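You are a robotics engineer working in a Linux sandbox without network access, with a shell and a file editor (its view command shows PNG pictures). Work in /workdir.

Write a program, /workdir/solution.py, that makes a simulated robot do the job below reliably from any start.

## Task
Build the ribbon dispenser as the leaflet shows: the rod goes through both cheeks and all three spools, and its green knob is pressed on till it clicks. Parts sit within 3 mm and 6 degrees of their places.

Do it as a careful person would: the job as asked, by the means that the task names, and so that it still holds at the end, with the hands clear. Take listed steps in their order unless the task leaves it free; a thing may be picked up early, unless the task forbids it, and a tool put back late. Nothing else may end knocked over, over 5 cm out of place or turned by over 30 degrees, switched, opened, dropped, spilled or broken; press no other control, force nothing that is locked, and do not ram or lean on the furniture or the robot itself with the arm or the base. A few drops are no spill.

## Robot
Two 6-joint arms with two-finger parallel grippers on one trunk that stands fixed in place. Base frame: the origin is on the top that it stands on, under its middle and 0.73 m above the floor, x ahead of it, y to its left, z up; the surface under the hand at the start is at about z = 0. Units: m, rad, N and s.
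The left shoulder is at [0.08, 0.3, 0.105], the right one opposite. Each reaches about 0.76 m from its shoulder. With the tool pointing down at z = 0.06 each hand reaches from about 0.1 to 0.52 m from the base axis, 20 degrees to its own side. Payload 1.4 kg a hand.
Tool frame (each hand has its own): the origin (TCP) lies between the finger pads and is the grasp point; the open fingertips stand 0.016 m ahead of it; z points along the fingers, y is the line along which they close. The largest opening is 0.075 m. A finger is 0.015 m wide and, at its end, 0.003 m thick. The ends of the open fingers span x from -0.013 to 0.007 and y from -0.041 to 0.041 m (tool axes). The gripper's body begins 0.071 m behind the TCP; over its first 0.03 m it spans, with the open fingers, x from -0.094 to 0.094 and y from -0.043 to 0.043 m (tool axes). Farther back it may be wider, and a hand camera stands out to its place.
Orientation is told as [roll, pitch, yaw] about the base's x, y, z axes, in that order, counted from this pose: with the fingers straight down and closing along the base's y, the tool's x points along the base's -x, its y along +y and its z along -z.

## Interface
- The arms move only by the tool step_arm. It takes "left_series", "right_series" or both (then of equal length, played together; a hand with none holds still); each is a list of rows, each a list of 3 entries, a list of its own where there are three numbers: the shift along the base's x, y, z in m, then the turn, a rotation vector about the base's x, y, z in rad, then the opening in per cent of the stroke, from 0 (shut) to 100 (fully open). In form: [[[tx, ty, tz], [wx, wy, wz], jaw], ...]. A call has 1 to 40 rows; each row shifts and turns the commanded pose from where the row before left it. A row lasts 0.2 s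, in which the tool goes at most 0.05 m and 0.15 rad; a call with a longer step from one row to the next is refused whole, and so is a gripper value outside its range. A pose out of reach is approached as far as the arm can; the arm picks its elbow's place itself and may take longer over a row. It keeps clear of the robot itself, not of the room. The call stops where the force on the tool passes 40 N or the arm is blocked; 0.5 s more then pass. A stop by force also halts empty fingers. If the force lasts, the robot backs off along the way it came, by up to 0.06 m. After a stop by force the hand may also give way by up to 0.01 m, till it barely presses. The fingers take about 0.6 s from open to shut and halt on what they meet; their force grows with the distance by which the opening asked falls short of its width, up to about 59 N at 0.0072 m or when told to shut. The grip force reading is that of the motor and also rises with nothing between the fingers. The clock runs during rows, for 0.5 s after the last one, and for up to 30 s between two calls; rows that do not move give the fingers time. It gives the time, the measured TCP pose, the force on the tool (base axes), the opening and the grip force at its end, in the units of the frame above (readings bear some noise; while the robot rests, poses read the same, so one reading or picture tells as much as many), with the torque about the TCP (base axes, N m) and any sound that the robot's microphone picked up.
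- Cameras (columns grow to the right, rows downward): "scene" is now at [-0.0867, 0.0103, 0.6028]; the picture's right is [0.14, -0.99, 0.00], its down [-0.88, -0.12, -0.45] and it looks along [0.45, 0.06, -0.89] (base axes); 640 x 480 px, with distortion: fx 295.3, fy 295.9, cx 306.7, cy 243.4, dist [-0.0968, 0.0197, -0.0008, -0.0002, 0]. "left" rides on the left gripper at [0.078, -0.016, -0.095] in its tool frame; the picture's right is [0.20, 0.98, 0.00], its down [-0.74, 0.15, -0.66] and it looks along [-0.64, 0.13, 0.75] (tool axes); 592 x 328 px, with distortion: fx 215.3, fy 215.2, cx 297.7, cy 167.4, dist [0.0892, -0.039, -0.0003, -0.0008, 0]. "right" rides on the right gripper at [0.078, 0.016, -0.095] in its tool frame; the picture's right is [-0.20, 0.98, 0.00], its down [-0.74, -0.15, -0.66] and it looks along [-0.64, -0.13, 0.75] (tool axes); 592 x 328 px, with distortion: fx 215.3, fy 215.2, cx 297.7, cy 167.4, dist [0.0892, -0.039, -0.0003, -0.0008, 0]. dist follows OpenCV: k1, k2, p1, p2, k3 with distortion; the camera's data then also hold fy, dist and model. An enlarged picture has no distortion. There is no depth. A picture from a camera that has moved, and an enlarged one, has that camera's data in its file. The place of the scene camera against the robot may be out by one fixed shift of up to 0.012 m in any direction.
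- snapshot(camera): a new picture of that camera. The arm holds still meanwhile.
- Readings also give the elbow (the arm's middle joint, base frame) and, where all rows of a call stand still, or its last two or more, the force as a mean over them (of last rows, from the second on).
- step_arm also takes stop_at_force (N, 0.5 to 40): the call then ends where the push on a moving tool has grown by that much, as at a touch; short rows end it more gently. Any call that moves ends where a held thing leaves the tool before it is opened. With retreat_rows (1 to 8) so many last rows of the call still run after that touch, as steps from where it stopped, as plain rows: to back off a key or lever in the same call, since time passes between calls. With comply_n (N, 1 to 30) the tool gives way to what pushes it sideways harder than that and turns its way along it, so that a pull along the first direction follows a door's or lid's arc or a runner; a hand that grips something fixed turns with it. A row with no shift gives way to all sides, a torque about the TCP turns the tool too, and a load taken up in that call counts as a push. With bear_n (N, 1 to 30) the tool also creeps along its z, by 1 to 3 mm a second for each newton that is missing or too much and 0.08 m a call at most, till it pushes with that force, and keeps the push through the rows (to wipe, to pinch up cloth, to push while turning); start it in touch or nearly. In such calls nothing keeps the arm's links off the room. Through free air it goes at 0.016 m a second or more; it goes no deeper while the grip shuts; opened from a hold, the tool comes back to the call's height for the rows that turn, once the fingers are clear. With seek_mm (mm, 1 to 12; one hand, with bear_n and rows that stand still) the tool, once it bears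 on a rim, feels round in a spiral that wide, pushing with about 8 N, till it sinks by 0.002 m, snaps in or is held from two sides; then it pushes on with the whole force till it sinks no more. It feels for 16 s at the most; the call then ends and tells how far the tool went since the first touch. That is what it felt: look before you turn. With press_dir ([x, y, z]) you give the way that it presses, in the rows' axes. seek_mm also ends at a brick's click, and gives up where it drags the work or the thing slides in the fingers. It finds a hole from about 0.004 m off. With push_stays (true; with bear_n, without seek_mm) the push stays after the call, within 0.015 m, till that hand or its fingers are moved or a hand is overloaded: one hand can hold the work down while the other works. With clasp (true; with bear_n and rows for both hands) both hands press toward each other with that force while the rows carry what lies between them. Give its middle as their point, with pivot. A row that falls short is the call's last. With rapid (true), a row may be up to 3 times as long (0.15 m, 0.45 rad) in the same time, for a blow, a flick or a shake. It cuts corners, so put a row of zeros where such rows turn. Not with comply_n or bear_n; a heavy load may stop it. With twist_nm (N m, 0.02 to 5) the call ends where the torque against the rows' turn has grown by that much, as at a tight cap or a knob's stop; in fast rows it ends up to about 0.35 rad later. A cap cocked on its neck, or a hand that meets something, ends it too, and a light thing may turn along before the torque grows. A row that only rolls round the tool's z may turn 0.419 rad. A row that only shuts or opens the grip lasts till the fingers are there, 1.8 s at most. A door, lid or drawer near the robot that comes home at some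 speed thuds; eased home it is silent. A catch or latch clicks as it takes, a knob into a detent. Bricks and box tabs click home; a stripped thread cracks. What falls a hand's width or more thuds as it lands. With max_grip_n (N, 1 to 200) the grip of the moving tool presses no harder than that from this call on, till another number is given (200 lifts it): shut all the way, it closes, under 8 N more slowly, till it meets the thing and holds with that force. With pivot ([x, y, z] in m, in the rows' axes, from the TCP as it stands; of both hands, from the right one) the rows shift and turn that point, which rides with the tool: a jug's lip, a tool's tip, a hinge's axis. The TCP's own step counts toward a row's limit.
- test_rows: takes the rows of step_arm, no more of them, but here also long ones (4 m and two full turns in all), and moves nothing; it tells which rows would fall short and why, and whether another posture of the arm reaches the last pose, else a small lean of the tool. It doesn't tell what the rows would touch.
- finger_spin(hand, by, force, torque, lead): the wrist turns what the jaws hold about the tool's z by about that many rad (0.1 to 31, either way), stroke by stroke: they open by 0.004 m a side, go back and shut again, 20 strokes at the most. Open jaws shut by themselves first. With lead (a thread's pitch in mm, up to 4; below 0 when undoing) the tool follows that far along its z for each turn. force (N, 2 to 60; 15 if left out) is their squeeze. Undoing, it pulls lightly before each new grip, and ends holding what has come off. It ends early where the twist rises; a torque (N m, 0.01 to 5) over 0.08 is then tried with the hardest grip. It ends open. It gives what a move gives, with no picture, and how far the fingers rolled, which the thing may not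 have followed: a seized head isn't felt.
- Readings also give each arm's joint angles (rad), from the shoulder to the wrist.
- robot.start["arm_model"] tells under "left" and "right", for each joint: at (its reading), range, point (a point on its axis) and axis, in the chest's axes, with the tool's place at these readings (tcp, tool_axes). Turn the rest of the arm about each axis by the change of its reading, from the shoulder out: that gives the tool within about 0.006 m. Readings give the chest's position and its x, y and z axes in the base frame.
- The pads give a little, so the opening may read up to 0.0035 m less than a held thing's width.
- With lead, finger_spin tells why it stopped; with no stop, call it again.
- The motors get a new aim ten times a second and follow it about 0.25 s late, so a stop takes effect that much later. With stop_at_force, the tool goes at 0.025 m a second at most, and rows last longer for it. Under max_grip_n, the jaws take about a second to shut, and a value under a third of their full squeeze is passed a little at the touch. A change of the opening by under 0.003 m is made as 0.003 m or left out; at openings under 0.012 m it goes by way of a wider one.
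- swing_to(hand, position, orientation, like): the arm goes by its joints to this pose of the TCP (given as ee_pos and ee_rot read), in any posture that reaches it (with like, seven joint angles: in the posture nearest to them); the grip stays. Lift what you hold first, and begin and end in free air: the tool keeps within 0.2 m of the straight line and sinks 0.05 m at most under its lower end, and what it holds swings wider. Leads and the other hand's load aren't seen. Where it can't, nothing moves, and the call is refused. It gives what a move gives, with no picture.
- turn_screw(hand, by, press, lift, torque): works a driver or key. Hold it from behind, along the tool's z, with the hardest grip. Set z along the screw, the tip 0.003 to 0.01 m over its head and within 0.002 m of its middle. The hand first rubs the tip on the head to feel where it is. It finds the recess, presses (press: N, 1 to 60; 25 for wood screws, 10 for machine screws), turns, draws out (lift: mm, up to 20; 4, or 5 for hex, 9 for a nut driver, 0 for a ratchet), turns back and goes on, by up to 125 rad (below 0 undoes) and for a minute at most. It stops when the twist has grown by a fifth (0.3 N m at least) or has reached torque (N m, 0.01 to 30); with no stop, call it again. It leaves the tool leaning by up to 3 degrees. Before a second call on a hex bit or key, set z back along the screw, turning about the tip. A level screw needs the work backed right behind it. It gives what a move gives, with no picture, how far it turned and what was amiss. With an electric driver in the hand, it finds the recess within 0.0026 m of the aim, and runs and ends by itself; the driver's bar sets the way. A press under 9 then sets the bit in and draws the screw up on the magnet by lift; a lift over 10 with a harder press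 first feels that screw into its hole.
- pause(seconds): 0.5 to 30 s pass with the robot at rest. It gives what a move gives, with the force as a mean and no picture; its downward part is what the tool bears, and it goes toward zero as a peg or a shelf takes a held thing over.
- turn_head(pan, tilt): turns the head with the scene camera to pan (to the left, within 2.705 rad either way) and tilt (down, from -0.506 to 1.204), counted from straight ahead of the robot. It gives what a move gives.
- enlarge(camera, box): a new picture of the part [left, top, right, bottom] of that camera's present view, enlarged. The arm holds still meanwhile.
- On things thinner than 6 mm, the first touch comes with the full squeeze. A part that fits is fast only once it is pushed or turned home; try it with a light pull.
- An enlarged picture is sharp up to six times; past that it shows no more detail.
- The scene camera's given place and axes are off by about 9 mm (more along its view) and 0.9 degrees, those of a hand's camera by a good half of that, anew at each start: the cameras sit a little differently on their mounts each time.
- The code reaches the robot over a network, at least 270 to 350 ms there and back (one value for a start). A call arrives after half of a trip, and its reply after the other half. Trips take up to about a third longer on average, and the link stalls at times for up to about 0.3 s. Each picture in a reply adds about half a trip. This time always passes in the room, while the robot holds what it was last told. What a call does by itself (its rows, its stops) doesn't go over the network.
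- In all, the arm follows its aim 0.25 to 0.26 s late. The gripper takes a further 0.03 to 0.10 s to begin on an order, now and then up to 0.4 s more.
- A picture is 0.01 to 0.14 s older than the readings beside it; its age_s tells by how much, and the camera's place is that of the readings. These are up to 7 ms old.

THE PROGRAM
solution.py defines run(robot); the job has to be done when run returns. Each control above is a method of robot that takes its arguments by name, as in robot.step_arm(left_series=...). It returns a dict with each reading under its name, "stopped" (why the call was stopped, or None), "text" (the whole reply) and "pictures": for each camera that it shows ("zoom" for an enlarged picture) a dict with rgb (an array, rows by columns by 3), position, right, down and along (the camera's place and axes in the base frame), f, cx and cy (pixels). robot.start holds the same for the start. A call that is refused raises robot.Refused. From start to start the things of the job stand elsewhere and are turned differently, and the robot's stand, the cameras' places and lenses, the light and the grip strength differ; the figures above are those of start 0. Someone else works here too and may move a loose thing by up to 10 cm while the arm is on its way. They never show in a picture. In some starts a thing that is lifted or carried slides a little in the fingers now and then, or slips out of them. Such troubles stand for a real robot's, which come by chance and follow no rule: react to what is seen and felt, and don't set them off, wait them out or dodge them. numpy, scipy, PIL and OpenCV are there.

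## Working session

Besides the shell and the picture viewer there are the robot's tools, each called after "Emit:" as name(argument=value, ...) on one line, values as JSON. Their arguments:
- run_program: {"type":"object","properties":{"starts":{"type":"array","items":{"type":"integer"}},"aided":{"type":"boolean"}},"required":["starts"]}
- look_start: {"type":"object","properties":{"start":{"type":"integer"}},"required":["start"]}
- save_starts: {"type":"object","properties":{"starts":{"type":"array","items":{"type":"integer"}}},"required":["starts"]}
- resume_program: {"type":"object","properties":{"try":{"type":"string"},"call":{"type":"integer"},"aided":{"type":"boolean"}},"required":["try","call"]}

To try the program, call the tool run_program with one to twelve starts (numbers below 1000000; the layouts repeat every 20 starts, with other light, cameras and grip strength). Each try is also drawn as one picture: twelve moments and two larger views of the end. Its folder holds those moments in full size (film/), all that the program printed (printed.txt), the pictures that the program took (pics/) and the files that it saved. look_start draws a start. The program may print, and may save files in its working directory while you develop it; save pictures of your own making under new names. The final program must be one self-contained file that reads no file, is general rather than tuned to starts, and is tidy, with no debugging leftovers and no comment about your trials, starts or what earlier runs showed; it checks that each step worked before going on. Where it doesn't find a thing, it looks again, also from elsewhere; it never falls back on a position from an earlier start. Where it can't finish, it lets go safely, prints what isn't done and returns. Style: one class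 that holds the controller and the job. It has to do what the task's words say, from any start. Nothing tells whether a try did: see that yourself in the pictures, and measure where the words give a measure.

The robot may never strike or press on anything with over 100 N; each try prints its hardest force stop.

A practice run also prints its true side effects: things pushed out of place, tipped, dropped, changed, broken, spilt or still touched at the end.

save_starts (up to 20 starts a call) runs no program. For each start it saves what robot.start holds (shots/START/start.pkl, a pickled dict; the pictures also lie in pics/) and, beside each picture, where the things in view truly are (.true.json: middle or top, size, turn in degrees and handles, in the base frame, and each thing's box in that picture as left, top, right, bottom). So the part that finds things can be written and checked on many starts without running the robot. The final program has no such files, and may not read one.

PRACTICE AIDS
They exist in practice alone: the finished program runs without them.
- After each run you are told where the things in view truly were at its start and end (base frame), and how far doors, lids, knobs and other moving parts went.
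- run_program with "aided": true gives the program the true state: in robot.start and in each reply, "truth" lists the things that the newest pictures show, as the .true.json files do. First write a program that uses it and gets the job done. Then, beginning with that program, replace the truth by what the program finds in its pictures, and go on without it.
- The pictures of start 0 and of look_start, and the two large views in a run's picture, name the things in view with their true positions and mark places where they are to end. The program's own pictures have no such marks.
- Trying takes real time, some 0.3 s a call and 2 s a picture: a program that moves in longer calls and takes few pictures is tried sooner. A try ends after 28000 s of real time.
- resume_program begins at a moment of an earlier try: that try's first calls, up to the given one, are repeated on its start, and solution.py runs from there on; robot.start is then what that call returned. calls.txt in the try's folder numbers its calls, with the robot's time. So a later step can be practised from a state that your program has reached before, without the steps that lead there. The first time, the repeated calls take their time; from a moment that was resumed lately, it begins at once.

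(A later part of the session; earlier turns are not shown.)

```bash
cd /workdir && ls && wc -l src/*.py && python3 dev/build.py dev/r_a.py && cat dev/r_a.py && cat dev/hooks.py
```

```text
bak
bench
dev
my
old
pics
runs
shots
solution.py
src
start0
  129 src/a_geometry.py
  107 src/b_shapes.py
  335 src/c_vision.py
  136 src/d_find.py
   83 src/e_arms.py
  138 src/f_plan.py
  858 src/g_control.py
 1786 total
1975 lines
ATTEMPTS = 6


def run(robot):
    dev_work(DispenserBuilder(dev_start(robot)))


# ================================================================ development hooks
import pickle as _pickle, time as _time, os as _os
np.set_printoptions(precision=2, suppress=True, linewidth=220)
DEV = SimpleNamespace(log=None, calls=0, t=0.0, truth={}, job=None, quiet=False, drop=None)
TRUE_NAMES = {"dispenser base": "base", "dispenser rod": "rod", "end knob": "knob", "red ribbon spool": "red",
              "yellow ribbon spool": "yellow", "blue ribbon spool": "blue", "slotted rack": "rack"}


def note(*a):
    if DEV.log is None:
        print(*a)
    else:
        print(f"[{DEV.calls} {DEV.t:.0f}]", *a, file=DEV.log, flush=True)


def show(tw):
    return "(%.1f %.1f %.1f | %.1f %.1f %.1f)" % (*(tw[:3] / MM), *(tw[3:] / DEG))


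def draw(view, things, scene, s=1):
    im = cv2.resize(view.rgb, None, fx=s, fy=s, interpolation=cv2.INTER_CUBIC)
    for t in things:
        e = visible_edges(view, [t], scene, 3, 1500)
        if not len(e.points):
            continue
        off, cl = find_edges(view, e, 2.5)
        for p, o, c in zip(e.pixels, off, cl):
            q = ((p + .5) * s - .5) * 16
            cv2.circle(im, (int(q[0]), int(q[1])), 12, (0, 255, 255) if abs(o) < 1.3 and c > .2 else (255, 0, 255), -1, cv2.LINE_AA, 4)
    return im


class Spy:
    def __init__(s, robot):
        s._r, s.start, s.Refused = robot, robot.start, robot.Refused
        s._truth(robot.start)

    def _truth(s, r):
        if r.get("truth"):
            d = {}
            for t in r["truth"]:
                d.setdefault(TRUE_NAMES.get(t["name"], t["name"]), []).append(dict(t, call=DEV.calls))
            DEV.truth.update(d)

    def __getattr__(s, name):
        def call(**k):
            cut = name == "step_arm" and DEV.drop is not None and DEV.drop(k)
            r = getattr(s._r, name)(**k)
            if cut:
                r["stopped"] = "injected drop"
            DEV.calls += 1
            DEV.t = r.get("t", DEV.t)
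            s._truth(r)
            with open("trace.pkl", "ab") as f:
                _pickle.dump((DEV.calls, name, k, {a: b for a, b in r.items() if a != "pictures"}), f)
            for p in r.get("pictures", {}).values():
                p["call"] = DEV.calls
            if name == "test_rows" and "every row" not in r["text"]:
                note("  test", r["text"][:200])
            if name == "step_arm":
                opts = {a: b for a, b in k.items() if "series" not in a}
                hands = [h for h in HANDS if h + "_series" in k]
                extra = [l for l in r["text"].split("\n") if l.strip() and l.split(":")[0] not in r]
                extra += ["STOP " + l[45:] for l in r["text"].split("\n") if "out of reach" in l]
                extra += [f"{a}: {b}" for a, b in r.items() if not a.startswith(("left", "right", "chest", "head", "t", "pictures", "stopped"))]
                note("  step", len(k[hands[0] + "_series"]), opts or "", *["%s %s F%s g%.1f/%.0f" % (h[0], np.array(r[h + "_ee_pos"]) * 1e3, np.array(r[h + "_ft_force"]), r[h + "_finger_gap"] * 1e3, r[h + "_grasp_force"]) for h in hands],
                     "STOP " + r["stopped"] if r["stopped"] else "", *extra)
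            return r
        return call


_make_view = make_view


def make_view(picture, camera):
    v = _make_view(picture, camera)
    v.call = picture.get("call", 0)
    return v


MIDDLE = {"rod": (-76, 0, 0), "base": (0, 0, 17.5), "rod rest": (0, 0, 12), "spool rest": (0, 0, 9), "rack": (0, 0, 7.5), "cheek 1": (0, 0, -8.5), "cheek 2": (0, 0, -8.5)}


def trace_text(e):
    import traceback
    return '' if isinstance(e, RuntimeError) else traceback.format_exc()


def versus(thing, age=3):
    ts = DEV.truth.get("dispenser cheek" if thing.name in CHEEKS else thing.name)
    if not ts or DEV.calls - ts[0]["call"] > age:
        return ""
    p = apply(where(thing), np.array(MIDDLE.get(thing.name, (0, 0, 0))) * MM)
    t = min(ts, key=lambda t: np.linalg.norm(p - t["centre"]))
    extra = " y%.1f" % wrap(heading(where(thing)[:3, 0]) / DEG - t["yaw"], 360 if thing.name == "base" else 90) if thing.name in (*BOARDS, *CHEEKS) else ""
    return "(%.1f %.1f %.1f%s%s)" % (*((p - t["centre"]) / MM), extra, " t%d" % t["tilt"] if t["tilt"] % 90 else "")


def fit_report(views, things, scene):
    if DEV.log is not None:
        for v in views:
            cv2.imwrite(f"fit/{v.call:03d}.jpg", draw(v, things, scene)[:, :, ::-1], [cv2.IMWRITE_JPEG_QUALITY, 88])
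    return " ".join(["  fit", ",".join(f"{v.camera.name[0]}{v.call}" for v in views), *["%s:%s%s" % (t.name.replace("cheek ", "c"), ",".join("%d" % (100 * a / b) if b > 9 else "-" for a, b in t.seen_by.values()), versus(t)) for t in things]])


def dump_state(job, path, extra=None):
    for v in job.stand.views * (job.overview is not None):
        v.layers.clear(); v.smooth = v.rgb = None
    if job.overview is not None:
        job.overview.layers.clear(); job.overview.smooth = None
    names = {id(v): k for k, v in job.shapes.items() if isinstance(k, str)}
    with open(path, "wb") as f:
        p = _pickle.Pickler(f); p.persistent_id = lambda o: names.get(id(o))
        p.dump(dict({k: v for k, v in job.__dict__.items() if k not in ("robot", "shapes") + ("overview",) * ("look" in path)}, extra=extra))


def load_state(path, robot=None):
    job = DispenserBuilder.__new__(DispenserBuilder)
    if not hasattr(DEV, "shapes"):
        DEV.shapes = all_shapes()
    job.shapes, job.robot = dict(DEV.shapes), robot
    u = _pickle.Unpickler(open(path, "rb")); u.persistent_load = job.shapes.get
    job.__dict__.update(u.load())
    return job


def checkpoint(job, tag):
    if DEV.log is not None:
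        dump_state(job, f"state/{DEV.calls:03d}.pkl")
    note("CHECKPOINT", tag)


_look = DispenserBuilder.look


def _logged_look(self, *a, **k):
    if DEV.log is not None:
        dump_state(self, f"state/look{DEV.calls + 1:03d}.pkl", (a, k))
    return _look(self, *a, **k)


DispenserBuilder.look = _logged_look


def dev_start(robot):
    DEV.log = open("log.txt", "w")
    _os.makedirs("fit", exist_ok=True); _os.makedirs("state", exist_ok=True)
    return Spy(robot)


def resumed(robot, run, call):
    import glob
    DEV.calls = call
    return load_state(glob.glob(f"/workdir/runs/{run}*")[0] + f"/state/{call:03d}.pkl", dev_start(robot))


def drop_once(job, names, seed=0):
    """Opens the fingers in the first long carry of each of these parts."""
    left, rng = list(names), np.random.default_rng(seed + int(job.robot.start["left_ee_pos"][0] * 1e4) + int(job.robot.start["pictures"]["scene"]["f"] * 10))

    def drop(k):
        for h in HANDS:
            rows, load = k.get(h + "_series"), job.hands[h].load
            if rows and load is not None and load.name in left:
                way = np.linalg.norm(np.cumsum([r[0][:2] for r in rows], 0), axis=1)
                if way[-1] > 0.05:
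                    i = int(np.argmax(way > min(rng.choice([0.02, 0.03, 0.05, rng.uniform(0, way[-1])]), way[-1] - 0.005)))
                    left.remove(load.name)
                    note("DROP", load.name, i)
                    k[h + "_series"] = rows[:i] + [[r[0], r[1], 100.0] for r in rows[i:i + 2]] + [[[0, 0, 0], [0, 0, 0], j] for j in (100.0, 0.0)]
                    return True
    DEV.drop = drop


def dev_work(job):
    try:
        job.work()
    except Exception as e:
        note("TROUBLE CRASH", repr(e), trace_text(e))
        print("CRASH", repr(e))
```

```bash
cd /workdir && cat src/g_control.py | head -520
```

```text
# ---------------------------------------------------------------- the robot at work

class DispenserBuilder:
    """Keeps a model of the hands and the parts, fits it to what the cameras see and moves by it."""

    def __init__(self, robot):
        self.robot, self.reading = robot, robot.start
        self.shapes, self.things = all_shapes(), {}
        self.grips = {name: grips(name) for name in ("base", *PLACES)}
        self.hands, self.cameras, self.lost, self.overview, self.clicked = {}, {}, {}, None, False
        for name in HANDS:
            hand = self.hands[name] = body(name + " hand", None, None, self.read_pose(name), UNSIGHTED)
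            hand.arm = arm_model(robot.start["arm_model"][name], robot.start["chest position"])
            hand.links = body(name + " arm", None, None, frame(), slack(0, 0))
            hand.errors, hand.sighted, hand.opening, hand.load, hand.grip = np.zeros(9), frame(), STROKE, None, None
            hand.command, hand.sag, hand.push, hand.side = hand.local, np.zeros(6), np.zeros(3), np.sign(hand.local[1, 3])
        for name, picture in robot.start["pictures"].items():
            camera = self.cameras[name] = body(name, None, self.hands.get(name), camera_pose(picture), slack(0, 0))
            camera.picture, camera.table = picture, table_colour(picture["rgb"])
        shoulders = [hand.arm.points[0] for hand in self.hands.values()]
        self.stand = body("stand", stand_shape(shoulders), None, frame(), slack(0, 0))
        self.follow_readings()

    # ------------------------------------------------------------ readings and motion

    def read_pose(self, hand):
        axes = Rotation.from_euler("xyz", self.reading[hand + "_ee_rot"]).as_matrix() @ DOWN
        return frame(self.reading[hand + "_ee_pos"], axes)

    def angles(self, hand):
        return np.array(self.reading[hand + "_joint angles"])[JOINTS]

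    def gap(self, hand):
        return self.reading[hand + "_finger_gap"]

    def error_effect(self, hand, angles):
        """How offsets of the six joints and of the arm's foot move the tool away from its reading."""
        return np.c_[forward(self.hands[hand].arm, angles[None])[1][0], np.eye(6, 3)]

    def follow_readings(self):
        for name, hand in self.hands.items():
            error = self.error_effect(name, self.angles(name)) @ hand.errors
            hand.local = hand.expected = nudge(self.read_pose(name), error)
            travel = np.linalg.norm(twist_to(hand.sighted, hand.local) * np.repeat([3, 0.6], 3))
            hand.slack = UNSIGHTED * min(0.35 + travel, 1)
            hand.shape = hand_shape(self.gap(name), self.cameras[name].local)
            hand.links.shape = arm_shape(hand.arm, self.angles(name))

    def learn_errors(self, name):
        """Puts what a fit has shown of a hand's true pose down to the errors of its arm."""
        hand, effect = self.hands[name], self.error_effect(name, self.angles(name))
        spread = effect * np.r_[[1.0 * DEG] * 6, [2 * MM] * 3] ** 2
        hand.errors = hand.errors + spread.T @ np.linalg.solve(spread @ effect.T, twist_to(hand.expected, hand.local))
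        note("   hand", name, show(twist_to(hand.expected, hand.local)), "error", show(twist_to(self.read_pose(name), hand.local)), self.angles(name).tolist(), "%.1f" % (hand.slack[0] / MM))
        hand.expected = hand.sighted = hand.local

    def aims(self, hand, poses):
        """The commands at which the tool truly comes to rest in these poses, pushing with the hand's set force."""
        gripper, read = self.hands[hand], poses
        for _ in range(3):
            angles, margin = solve_arm(gripper.arm, read)
            angles[margin < -0.3] = self.angles(hand)
            read = [nudge(pose, -self.error_effect(hand, row) @ gripper.errors) for pose, row in zip(poses, angles)]
        free, jacobian, _ = forward(gripper.arm, angles)
        angles = np.clip(angles + gripper.push @ jacobian[:, :3] / STIFFNESS, *(gripper.arm.limits + [0.04, -0.04]).T)
        strained = forward(gripper.arm, angles)[0]
        return [nudge(pose, twist_to(a, b) - gripper.sag) for pose, a, b in zip(read, free, strained)]

    def commands(self, hand, path, pace, shake):
        """Commands that lead through these poses at pace metres a row; a fading shake frees the joints' friction."""
        poses = [self.hands[hand].command]
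        for goal in self.aims(hand, path) if path else []:
            last, twist = poses[-1], twist_to(poses[-1], goal)
            count = 1 + int(max(np.linalg.norm(twist[:3]) / pace, np.linalg.norm(twist[3:]) / min(0.14, 12 * pace)))
            poses += [nudge(last, twist * (k + 1) / count) for k in range(count)]
        if shake:
            poses += poses[-1:] * 5
            quiver = self.error_effect(hand, self.angles(hand))[:, :6] @ [1, 1, -1, 1, 1, 1] * shake
            sizes = [(-1) ** k * min(k, 1, (len(poses) - 1 - k) / 5) for k in range(len(poses))]
            poses = [nudge(pose, size * quiver) for pose, size in zip(poses, sizes)]
        return poses

    def rows(self, hand, poses):
        steps = [twist_to(*pair).tolist() for pair in zip(poses, poses[1:] or poses)]
        return [[step[:3], step[3:], float(100 * self.hands[hand].opening / STROKE)] for step in steps]

    def move(self, paths, pace=0.03, shake=0.0, **options):
        """Leads one hand or both along their paths; tells whether they went all the way."""
        series = {}
        for name, path in paths.items():
            poses = self.commands(name, path, pace, shake)
            series[name + "_series"], self.hands[name].command = self.rows(name, poses), poses[-1]
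        length = max(map(len, series.values()))
        for rows in series.values():
            rows += [[[0, 0, 0], [0, 0, 0], rows[-1][2]]] * (length - len(rows))
        for first in range(0, length, 40):
            self.reading = self.robot.step_arm(**{key: rows[first:first + 40] for key, rows in series.items()}, **options)
            short = self.reading["stopped"] or "out of reach" in self.reading["text"]
            if short:
                for name in paths:
                    self.hands[name].command = self.read_pose(name)
                break
        self.follow_readings()
        return not short

    def route(self, hand, goal, height=0.115):
        """Up, over by the joints at a safe height, and down to the goal."""
        arm, start = self.hands[hand].arm, self.hands[hand].local
        ends = []
        for pose in (start, goal):
            lifts = np.linspace(max(height - pose[2, 3], 0), 0, 8)
            angles, margin = solve_arm(arm, [raised(pose, lift) for lift in lifts])
            ends.append(angles[np.argmax(np.minimum(margin, 0.03))])
        count = 2 + int(np.abs(ends[1] - ends[0]).max() / 0.13)
        return [*forward(arm, np.linspace(*ends, count))[0], goal]

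    def meets_body(self, hand, goal):
        """Whether the arm would meet the robot's body on its way to this pose, or to one a little nearer to the body."""
        columns = np.array([np.zeros(3), *(other.arm.points[0] for other in self.hands.values())])
        inward = unit(min((columns - goal[:3, 3]) * [1, 1, 0], key=np.linalg.norm))
        *way, above, goal = self.route(hand, nudge(goal, np.r_[6 * MM * inward, 0, 0, 0]))
        way = [*way[::2], above, raised(goal, HOVER), goal]
        rows = self.rows(hand, [self.hands[hand].command, *self.aims(hand, way)])
        return "robot's body" in self.robot.test_rows(**{hand + "_series": rows})["text"]

    def park(self, *hands):
        paths = {}
        for hand in hands:
            side = self.hands[hand].side
            goal = frame(self.hands[hand].arm.points[0] * [1, 1, 0] + [0.15, 0.11 * side, 0.13], tool_axes(10 * side, 0))
            if np.linalg.norm(twist_to(self.hands[hand].local, goal)[:3]) > 0.02:
                paths[hand] = self.route(hand, goal)
        if paths:
            self.move(paths, 0.045)

    def watch(self, hand):
        """Brings a free hand to where its camera looks along the base from that hand's end."""
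        gripper, middle = self.hands[hand], where(self.things["base"])[:3, 3]
        busy = np.clip((self.hands[other_hand(hand)].local[1, 3] - middle[1]) * gripper.side, 0, 0.08)
        spot = np.array([max(middle[0], 0.27), middle[1] + (0.21 + busy) * gripper.side, 0.115])
        goal = frame(spot, tool_axes(heading(middle - spot) / DEG, 25))
        gripper.opening = STROKE
        if np.linalg.norm(twist_to(gripper.local, goal)[:3]) > 0.03:
            self.go(hand, self.route(hand, goal), 0.04)

    # ------------------------------------------------------------ looking

    def scene(self):
        robot = [part for hand in self.hands.values() for part in (hand, hand.links)]
        return [*self.things.values(), *robot, self.stand]

    def view(self, camera, points=None, margin=0.015):
        """A new picture, enlarged round the points if there are any."""
        if points is None:
            picture = self.robot.snapshot(camera=camera)["pictures"][camera]
        else:
            box = zoom_box(self.cameras[camera], points, margin)
            picture = self.robot.enlarge(camera=camera, box=box)["pictures"]["zoom"]
        return make_view(picture, self.cameras[camera])

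    def calibrate(self, pan):
        """Finds how the hands' cameras sit by their own fingers, and the scene camera by the plates under the arms."""
        scene_camera = self.cameras["scene"]
        self.robot.turn_head(pan=pan, tilt=float(88 * DEG - np.arctan(235 / scene_camera.picture["f"])))
        self.park(*HANDS)
        picture = self.robot.snapshot(camera="scene")["pictures"]["scene"]
        scene_camera.table = table_colour(picture["rgb"])
        attach(scene_camera, None, camera_pose(picture), slack(10, 0.6))
        views = [make_view(picture, scene_camera)]
        search(views, [self.stand], [self.stand], scene_camera, slack(12, 0.5), (5, 3, 2))
        refine(views, [self.stand], [self.stand], (10, 6, 4))
        ends = self.stand.shape.edges[:, :3]
        self.stand.views = [self.view("scene", ends[side * ends[:, 1] > 0], 0.03) for side in (1, -1)]
        refine(self.stand.views, [self.stand], [self.stand], (20, 10, 5, 3))
        for name, hand in self.hands.items():
            camera = self.cameras[name]
            camera.slack = slack(4, 0.3)
            views = [self.view(name, apply(hand.local, [[0, -0.05, 0], [0, 0.05, 0]]), 0.025)]
            search(views, [hand], [hand], camera, camera.slack)
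            refine(views, [hand], [hand])
            attach(camera, hand, where(camera), slack(0, 0))

    def family(self, root):
        return [thing for thing in self.things.values() if rides_on(thing, root)]

    def fit_board(self, board, guess, turns, view):
        """Fits a board, with what it bears, from a guess turned in each way; tells how much the best fit shows."""
        family, fits = self.family(board), []
        for turn in [*turns, turns[0]]:
            for thing in family:
                thing.local = thing.expected
            board.local = guess @ frame(axes=rot(Z * turn * DEG))
            search([view], family, self.scene(), board, SHIFTED)
            board.expected = board.local
            refine([view], family, self.scene(), free=family)
            fits.append((np.mean([thing.seen for thing in family]), [thing.local for thing in family]))
            if fits[-1][0] == max(fit[0] for fit in fits):
                guess = board.local @ frame(axes=rot(-Z * turn * DEG))
        share, places = max(fits, key=lambda fit: fit[0])
        for thing, place in zip(family, places):
            thing.local = place
        board.expected = board.local
        note("try", board.name, np.array([f[0] for f in fits]), versus(board))
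        return share

    def find_board(self, board, camera):
        """Looks for a board on the whole table; gives the enlarged view in which it was found, if any."""
        others = [where(other)[:3, 3] for other in self.things.values() if other.name in BOARDS and other is not board]
        for guess in board_guesses(self.view(camera), board.name):
            if all(np.linalg.norm(guess[:3, 3] - other) > 0.05 for other in others):
                board.local = guess
                view = self.view(camera, np.vstack([corners(thing) for thing in self.family(board)]), 0.025)
                if self.fit_board(board, guess, (0, 90 if board.name == "rack" else 180), view) > 0.45:
                    return view
        return None

    def survey(self):
        """Finds the base and the holders with their parts, then fixes the scene camera's place by all of them."""
        self.things, views = {}, list(self.stand.views)
        for name in BOARDS:
            board = self.things[name] = body(name, self.shapes[name], None, frame(), ON_TABLE)
            for part, (holder, place, play) in WAITING.items():
                if holder == name:
                    self.things[part] = body(part, self.shapes[part], board, frame(np.array(place) * MM), play)
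            views.append(self.find_board(board, "scene"))
            if views[-1] is None:
                raise RuntimeError(f"the {name} is not in sight")
        refine(views, [self.stand, *self.things.values()], self.scene(), (5, 4, 3, 2.5))
        note(fit_report(views[2:], list(self.things.values()), self.scene()))
        for thing in [self.cameras["scene"], *(self.things[name] for name in BOARDS)]:
            thing.expected = thing.local
        self.cameras["scene"].slack, self.overview = slack(0, 0), self.view("scene")

    def look(self, cameras, root, *parts):
        """Fits a thing with all that it bears, these parts and the hands whose cameras are used to new pictures."""
        standing, scene = self.family(root), self.scene()
        things = standing + [part for part in parts if not rides_on(part, root)]
        views = [self.view(camera, np.vstack([corners(thing) for thing in things])) for camera in cameras]
        for view in views:
            mover = view.camera.parent or root
            before = remember([mover, *standing])
            spreads = [3 * root.slack] * 2 if mover is root else [mover.slack / 2, mover.slack] * 3
            lock_on([view], standing, scene, mover, spreads)
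            view.fits = not is_amiss(*standing)
            if not view.fits:
                note("BLIND", fit_report([view], standing, scene))
                restore(before)
        views = [view for view in views if view.fits]
        hands = [view.camera.parent for view in views if view.camera.parent is not None]
        if len(cameras) - len(views) > bool(hands):
            self.follow_readings()
            raise RuntimeError(f"the {root.name} is not where it was")
        for part in parts:
            lock_on(views, [part], scene, part, [width * part.slack for width in (1, 2.5, 1, 2.5, 4)])
            part.expected = part.local
        refine(views, things, scene, (4, 3, 2.5), things + hands)
< truncated lines 259-268 >
...(f"the {part.name} is not where it was")

    def lose(self, part):
        """Takes a part out of the model till it is found again."""
        self.lost.setdefault(part.name, where(part))
        attach(part, None, frame(-9 * Z), LOOSE)

    def fit_seated(self, part, camera, holder, place, play):
        """Tries a part in a seat, or shifted along it; gives the fit's quality and what the part then is attached by."""
        attach(part, holder, where(holder) @ place, play)
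        view, scene = self.view(camera, corners(part), 0.03), self.scene()
        lock_on([view], [part], scene, part, [play * [stretch, 1, 1, 1, 1, 1] for stretch in (2, 4, 4)])
        free = clearance(corners(part), [other for other in self.family(holder) if other.name in SPOOLS and other is not part])
        return fit_quality(view, part, scene) * (free > -3 * MM or part.name == "rod"), holder, where(part), play

    def find_part(self, part, camera):
        """Looks for a lost part in its seats, and wherever its colour has newly turned up; tells whether it was found."""
        (holder, place, play), base, last = WAITING[part.name], self.things["base"], self.lost[part.name]
        spots = part_guesses(self.view(camera), self.overview, part.name, last[:3, 3], self.scene())
        spots.insert(2, np.r_[last[:2, 3], 0.02])
        along = (inverse(where(base)) @ last)[0, 3] if part.name == "rod" else PLACES[part.name]
        fits = [self.fit_seated(part, camera, self.things[holder], frame(np.array(place) * MM), play),
                self.fit_seated(part, camera, base, frame((along, 0, AXIS)), SEATED[part.name])]
        note("   seats", part.name, [round(fit[0], 2) for fit in fits])
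        while spots and max(fit[0] for fit in fits) < 0.65:
            view = self.view(camera, spots[:1], 0.17 if part.name == "rod" else 0.065)
            quality, pose = fit_loose(view, part, self.scene(), spots.pop(0))
            note(fit_report([view], [part], self.scene()), quality)
            fits.append((quality - 0.03, None, pose, LOOSE))
        quality, *attachment = max(fits, key=lambda fit: fit[0])
        attach(part, *attachment)
        note("FOUND", part.name, camera, round(quality, 2), part.parent and part.parent.name, where(part)[:3, 3] / MM, where(part)[2, :3], versus(part, 99))
        if quality < 0.45:
            self.lose(part)
        return quality >= 0.45

    def lookouts(self):
        """Cameras to search with: first with the arms drawn back, then with one arm after the other over the table."""
        yield "scene"
        for name, hand in self.hands.items():
            for x, y, yaw in ((0.33, 0.16, -55), (0.36, 0.3, 0)):
                self.go(name, self.route(name, frame((x, y * hand.side, 0.15), tool_axes(yaw * hand.side, 5))), 0.04)
                yield name
            yield "scene"
            self.park(name)

    def find(self, thing):
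        finder = self.find_board if thing.name in BOARDS else self.find_part
        if not any(finder(thing, camera) for camera in self.lookouts()):
            raise RuntimeError(f"the {thing.name} is not in sight")
        self.lost.pop(thing.name, None)
        self.park(*HANDS)

    def take_stock(self):
        """Checks with the arms drawn back that everything is where it was left, and looks for what is not."""
        self.park(*HANDS)
        for root in [thing for thing in self.things.values() if thing.parent is None and thing.name not in self.lost]:
            try:
                self.look(["scene"], root)
            except RuntimeError:
                root.seen = 0.0
            if root.name in BOARDS and root.seen < 0.4:
                self.find(root)
        for name in PLACES:
            if name not in self.lost and is_amiss(self.things[name]):
                self.lose(self.things[name])
        for name in list(self.lost):
            self.find(self.things[name])
        self.overview = self.view("scene")

    # ------------------------------------------------------------ handling parts

    def easiest(self, hand, name, poses, grip, opening, room=MM / 2):
        """Of these poses of a part, the one at which the hand best manages this grip: its cost and its index."""
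        arm, tools = self.hands[hand].arm, np.array(poses) @ grip.pose
        lean, tilt = np.arcsin(np.abs(tools[:, 2, 1]).clip(0, 1)) / DEG, np.arctan2(-tools[:, 2, 0], -tools[:, 2, 2]) / DEG
        upright = np.flatnonzero((lean < (25 if len(poses) > 2 else 45)) & (np.abs(tilt) < 62))
        if not len(upright):
            return np.inf, None
        angles, margin = solve_arm(arm, [raised(tool, lift) for tool in tools[upright] for lift in (0, HOVER)])
        margin = margin.reshape(-1, 2).min(1)
        cost = np.abs(tilt[upright] - grip.tilt) / 40 + lean[upright] / 15 + 2 * ramp(margin, 0.35, 0.05) ** 2 + \
            0.5 * ramp(angles[::2, 2], 2.2, 2.6)
        others = [thing for thing in self.things.values() if not rides_on(thing, self.things[name])] + [self.stand]
        for k in np.argsort(cost):
            if margin[k] > 0.06 and clearance(apply(tools[upright[k]], self.bulk(hand, opening)), others) > room:
                return cost[k], upright[k]
        return np.inf, None

    def bulk(self, hand, opening):
        if (hand, opening) not in self.shapes:
            self.shapes[hand, opening] = hand_points(opening, self.cameras[hand].local)
        return self.shapes[hand, opening]

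    def takes(self, name, start, hands, final):
        """The ways to take a part from this pose; where room is short, the fingers open less and may brush things."""
        starts, ways = equivalents(name, start), []
        for hand in hands:
            for grip in [grip for grip in self.grips[name] if grip.final or not final]:
                for spare, room, extra in ((22, 0.5, 0), (8, -2, 2.5)):
                    opening = min(grip.width + spare * MM, STROKE)
                    cost, first = self.easiest(hand, name, starts, grip, opening, room * MM)
                    if cost < np.inf:
                        ways.append(SimpleNamespace(cost=cost + extra + grip.cost, hand=hand, grip=grip, opening=opening,
                                                    start=starts[first], turn=inverse(start) @ starts[first]))
                        break
        return ways

    def best_carry(self, name, takes, goal):
        """Of these ways to take a part, the easiest one that also brings it to this pose, if there is one."""
        goals, carries = equivalents(name, goal), []
        for take in takes:
            cost, last = self.easiest(take.hand, name, goals, take.grip, take.grip.width + 0.005, -MM / 2)
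            if cost < np.inf:
                carries.append(SimpleNamespace(**{**vars(take), "cost": take.cost + 2 * cost, "goal": goals[last]}))
        for carry in sorted(carries, key=lambda carry: carry.cost):
            if not any(self.meets_body(carry.hand, pose @ carry.grip.pose) for pose in (carry.start, carry.goal)):
                return carry
        return None

    def holds(self, hand):
        return self.hands[hand].load is not None and self.gap(hand) > 0.4 * self.hands[hand].grip.width

    def go(self, hand, path, pace=0.03, **options):
        """Moves a hand and makes sure that it got there with its load."""
        arrived = self.move({hand: path}, pace, **options)
        if self.hands[hand].load is not None and not self.holds(hand):
            raise RuntimeError(f"the {self.hands[hand].load.name} has left the hand")
        if not arrived or path and np.linalg.norm(twist_to(self.hands[hand].local, path[-1])[:3]) > 0.02:
            raise RuntimeError(f"the {hand} hand did not get to its place")

    def settle(self, hand, pose, shake=0.014):
        """Brings a hand to rest and learns how far from its command it hangs."""
        self.go(hand, [pose], 0.006, shake=shake)
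        sag = np.clip(twist_to(self.hands[hand].command, self.read_pose(hand)), -MOST_SAG, MOST_SAG)
        self.hands[hand].sag += (0.6 if shake else 0.45) * (sag - self.hands[hand].sag)
        note("   sag", show(self.hands[hand].sag), "miss", show(twist_to(pose, self.hands[hand].local)))

    def set_fingers(self, hand, opening, **options):
        self.hands[hand].opening = opening
        self.move({hand: []}, **options)

    def pick(self, name, carry):
        """Takes hold of a part. A grip counts as less easy each time it is tried, so that others get their turn."""
        thing, hand, grip = self.things[name], self.hands[carry.hand], carry.grip
        root, above = lineage(thing)[-1], 4 * MM * (name == "knob")

        def aim():
            return where(thing) @ carry.turn @ grip.pose

        hand.opening, grip.cost = STROKE, grip.cost + 0.4
        self.go(carry.hand, self.route(carry.hand, raised(aim(), HOVER + 0.015)), 0.04)
        self.settle(carry.hand, raised(aim(), HOVER + 0.015))
        self.look(["scene", carry.hand], root, *lineage(thing)[:-1])
        hand.opening = carry.opening
        self.go(carry.hand, [raised(aim(), HOVER), raised(aim(), above)], 0.006)
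        self.look([carry.hand], root)
        self.go(carry.hand, [raised(aim(), above)], 0.006, shake=0.009)
        if above:
            self.set_fingers(carry.hand, grip.width + 3 * MM)
            self.go(carry.hand, [aim()], 0.002, shake=0.004)
        self.set_fingers(carry.hand, 0, max_grip_n=200 if name in ("rod", "knob") else 40)
        if abs(self.gap(carry.hand) - grip.width + MM) > 4 * MM:
            raise RuntimeError(f"the fingers missed the {name}")
        hand.load, hand.grip, hand.source = thing, grip, (thing.parent, thing.local @ carry.turn)
        held = inverse(hand.local) @ where(thing) @ carry.turn
        held = frame(axes=turn_between((held @ grip.pose)[:3, 1], Y)) @ held
        held[1, 3] -= (held @ grip.pose)[1, 3]
        closing = np.abs(grip.pose[:3, 1]) > 0.5
        turn = np.where(closing, 2 if name == "knob" else 5, grip.play) * [name in (*CHEEKS, "base"), 1, 1]
        attach(thing, hand, hand.local @ held, slack(np.where(closing, 0.5, 3), turn))

    def tool_for(self, hand, pose):
        """The tool's pose that brings its load to this pose."""
        return pose @ inverse(self.hands[hand].load.local)

    def release(self, *hands):
        """Eases the hands off their loads, opens them a little and draws them up."""
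        self.move({hand: [self.hands[hand].local] for hand in hands}, 0.004)
        for hand in hands:
            self.hands[hand].opening, self.hands[hand].load = min(self.gap(hand) + 0.008, STROKE), None
        self.move({hand: [] for hand in hands})
        self.move({hand: [raised(self.hands[hand].local, HOVER + 0.01)] for hand in hands}, 0.012)

    # ------------------------------------------------------------ the job

    def obstacles(self):
        """Boxes round the head's pole and round all else that stands on the table beside the base."""
        found = [(np.zeros(2), 0.0, np.array([0.045, 0.045]), 0.3)]
        for root in [thing for thing in self.things.values() if thing.parent is None and thing.name != "base"]:
            yaw = heading(root.local[:3, 0])
            points = np.vstack([corners(thing) for thing in self.family(root)]) @ rot(Z * yaw)
            low, high = points.min(0), points.max(0)
            found.append(((rot(Z * yaw) @ (low + high))[:2] / 2, yaw, (high - low)[:2] / 2, high[2]))
        return found

    def base_move(self, start, end, obstacles):
        """The hand, grip and way that bring the base to its work place, or as near it as one grip can."""
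        carries, short = [], wrap(end[2] - start[2])
        for turn in (short, short - np.sign(short) * 2 * np.pi):
            way, tops = base_way(start, np.r_[end[:2], start[2] + turn], obstacles)
            lift = np.clip(tops[tops < 0.2].max(initial=0) + 0.012, 0.03, 0.085)
            poses = [frame((x, y, lift), rot(Z * yaw)) for x, y, yaw in [start, *way]]
            for take in self.takes("base", self.things["base"].local, HANDS, True):
                margin = np.minimum.accumulate(solve_arm(self.hands[take.hand].arm, np.array(poses) @ take.grip.pose)[1])
                stops = np.flatnonzero((margin[1:] > 0.1) & ((tops == 0) | (np.arange(len(way)) == len(way) - 1)))
                for last in stops[-1:]:
                    rest = np.abs(way[last] - way[-1]) @ [10, 10, 1]
                    take.cost = 0.2 * take.cost + 10 * (rest > 1e-6) + rest + 0.3 * abs(turn) + 20 * lift - \
                        min(margin[last + 1], 0.4)
                    take.poses = poses[:last + 2]
                    carries.append(take)
        for carry in sorted(carries, key=lambda carry: carry.cost):
            if not self.meets_body(carry.hand, carry.start @ carry.grip.pose):
                return carry
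        raise RuntimeError("the base is out of reach")

    def place_base(self):
        """Lays the base across between the arms, so that one hand can work at each of its ends."""
        base = self.things["base"]
        leeway = np.array([0.015, 0.015, 8 * DEG]) * (2 if len(self.family(base)) > 1 else 1)
        for _ in range(4):
            obstacles = self.obstacles()
            start, end = np.r_[base.local[:2, 3], heading(base.local[:3, 0])], work_place(obstacles)
            if (np.abs(wrap(end - start)) < leeway).all():
                return
            carry = self.base_move(start, end, obstacles)
            note("base", start, end, carry.hand, carry.cost, carry.poses[-1][:3, 3])
            self.park(other_hand(carry.hand))
            self.pick("base", carry)
            down = raised(carry.poses[-1], -carry.poses[-1][2, 3])
            path = [carry.poses[0], *carry.poses[:0:-2][::-1]]
            self.go(carry.hand, [self.tool_for(carry.hand, pose) for pose in path], 0.018)
            self.go(carry.hand, [self.tool_for(carry.hand, raised(down, -2 * MM))], 0.006)
            attach(base, None, down, ON_TABLE)
            self.release(carry.hand)
            self.take_stock()
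        raise RuntimeError("the base could not be brought between the arms")

    def in_base(self, name):
        return inverse(where(self.things["base"])) @ where(self.things[name])

    def stations(self, name):
        """Free places where a part can be put down, the best first: the holder there, if any, and the pose on it."""
        points = np.vstack([part.corners for part in self.shapes[name].solids])
        points = np.vstack([points, (points + points[::-1]) / 2])
        for holder, place in holder_places(name):
            others = [thing for thing in self.things.values() if thing.name not in (name, holder)]
            if clearance(apply(where(self.things[holder]) @ place, points), others) > 2 * MM:
                yield self.things[holder], place
        room = table_room(self.view("scene"))
        for pose in table_places(name, points):
            if room[tuple(((apply(pose, points)[:, :2] - MAP_LOW) / CELL).astype(int).T)].min() > 0.018:
```

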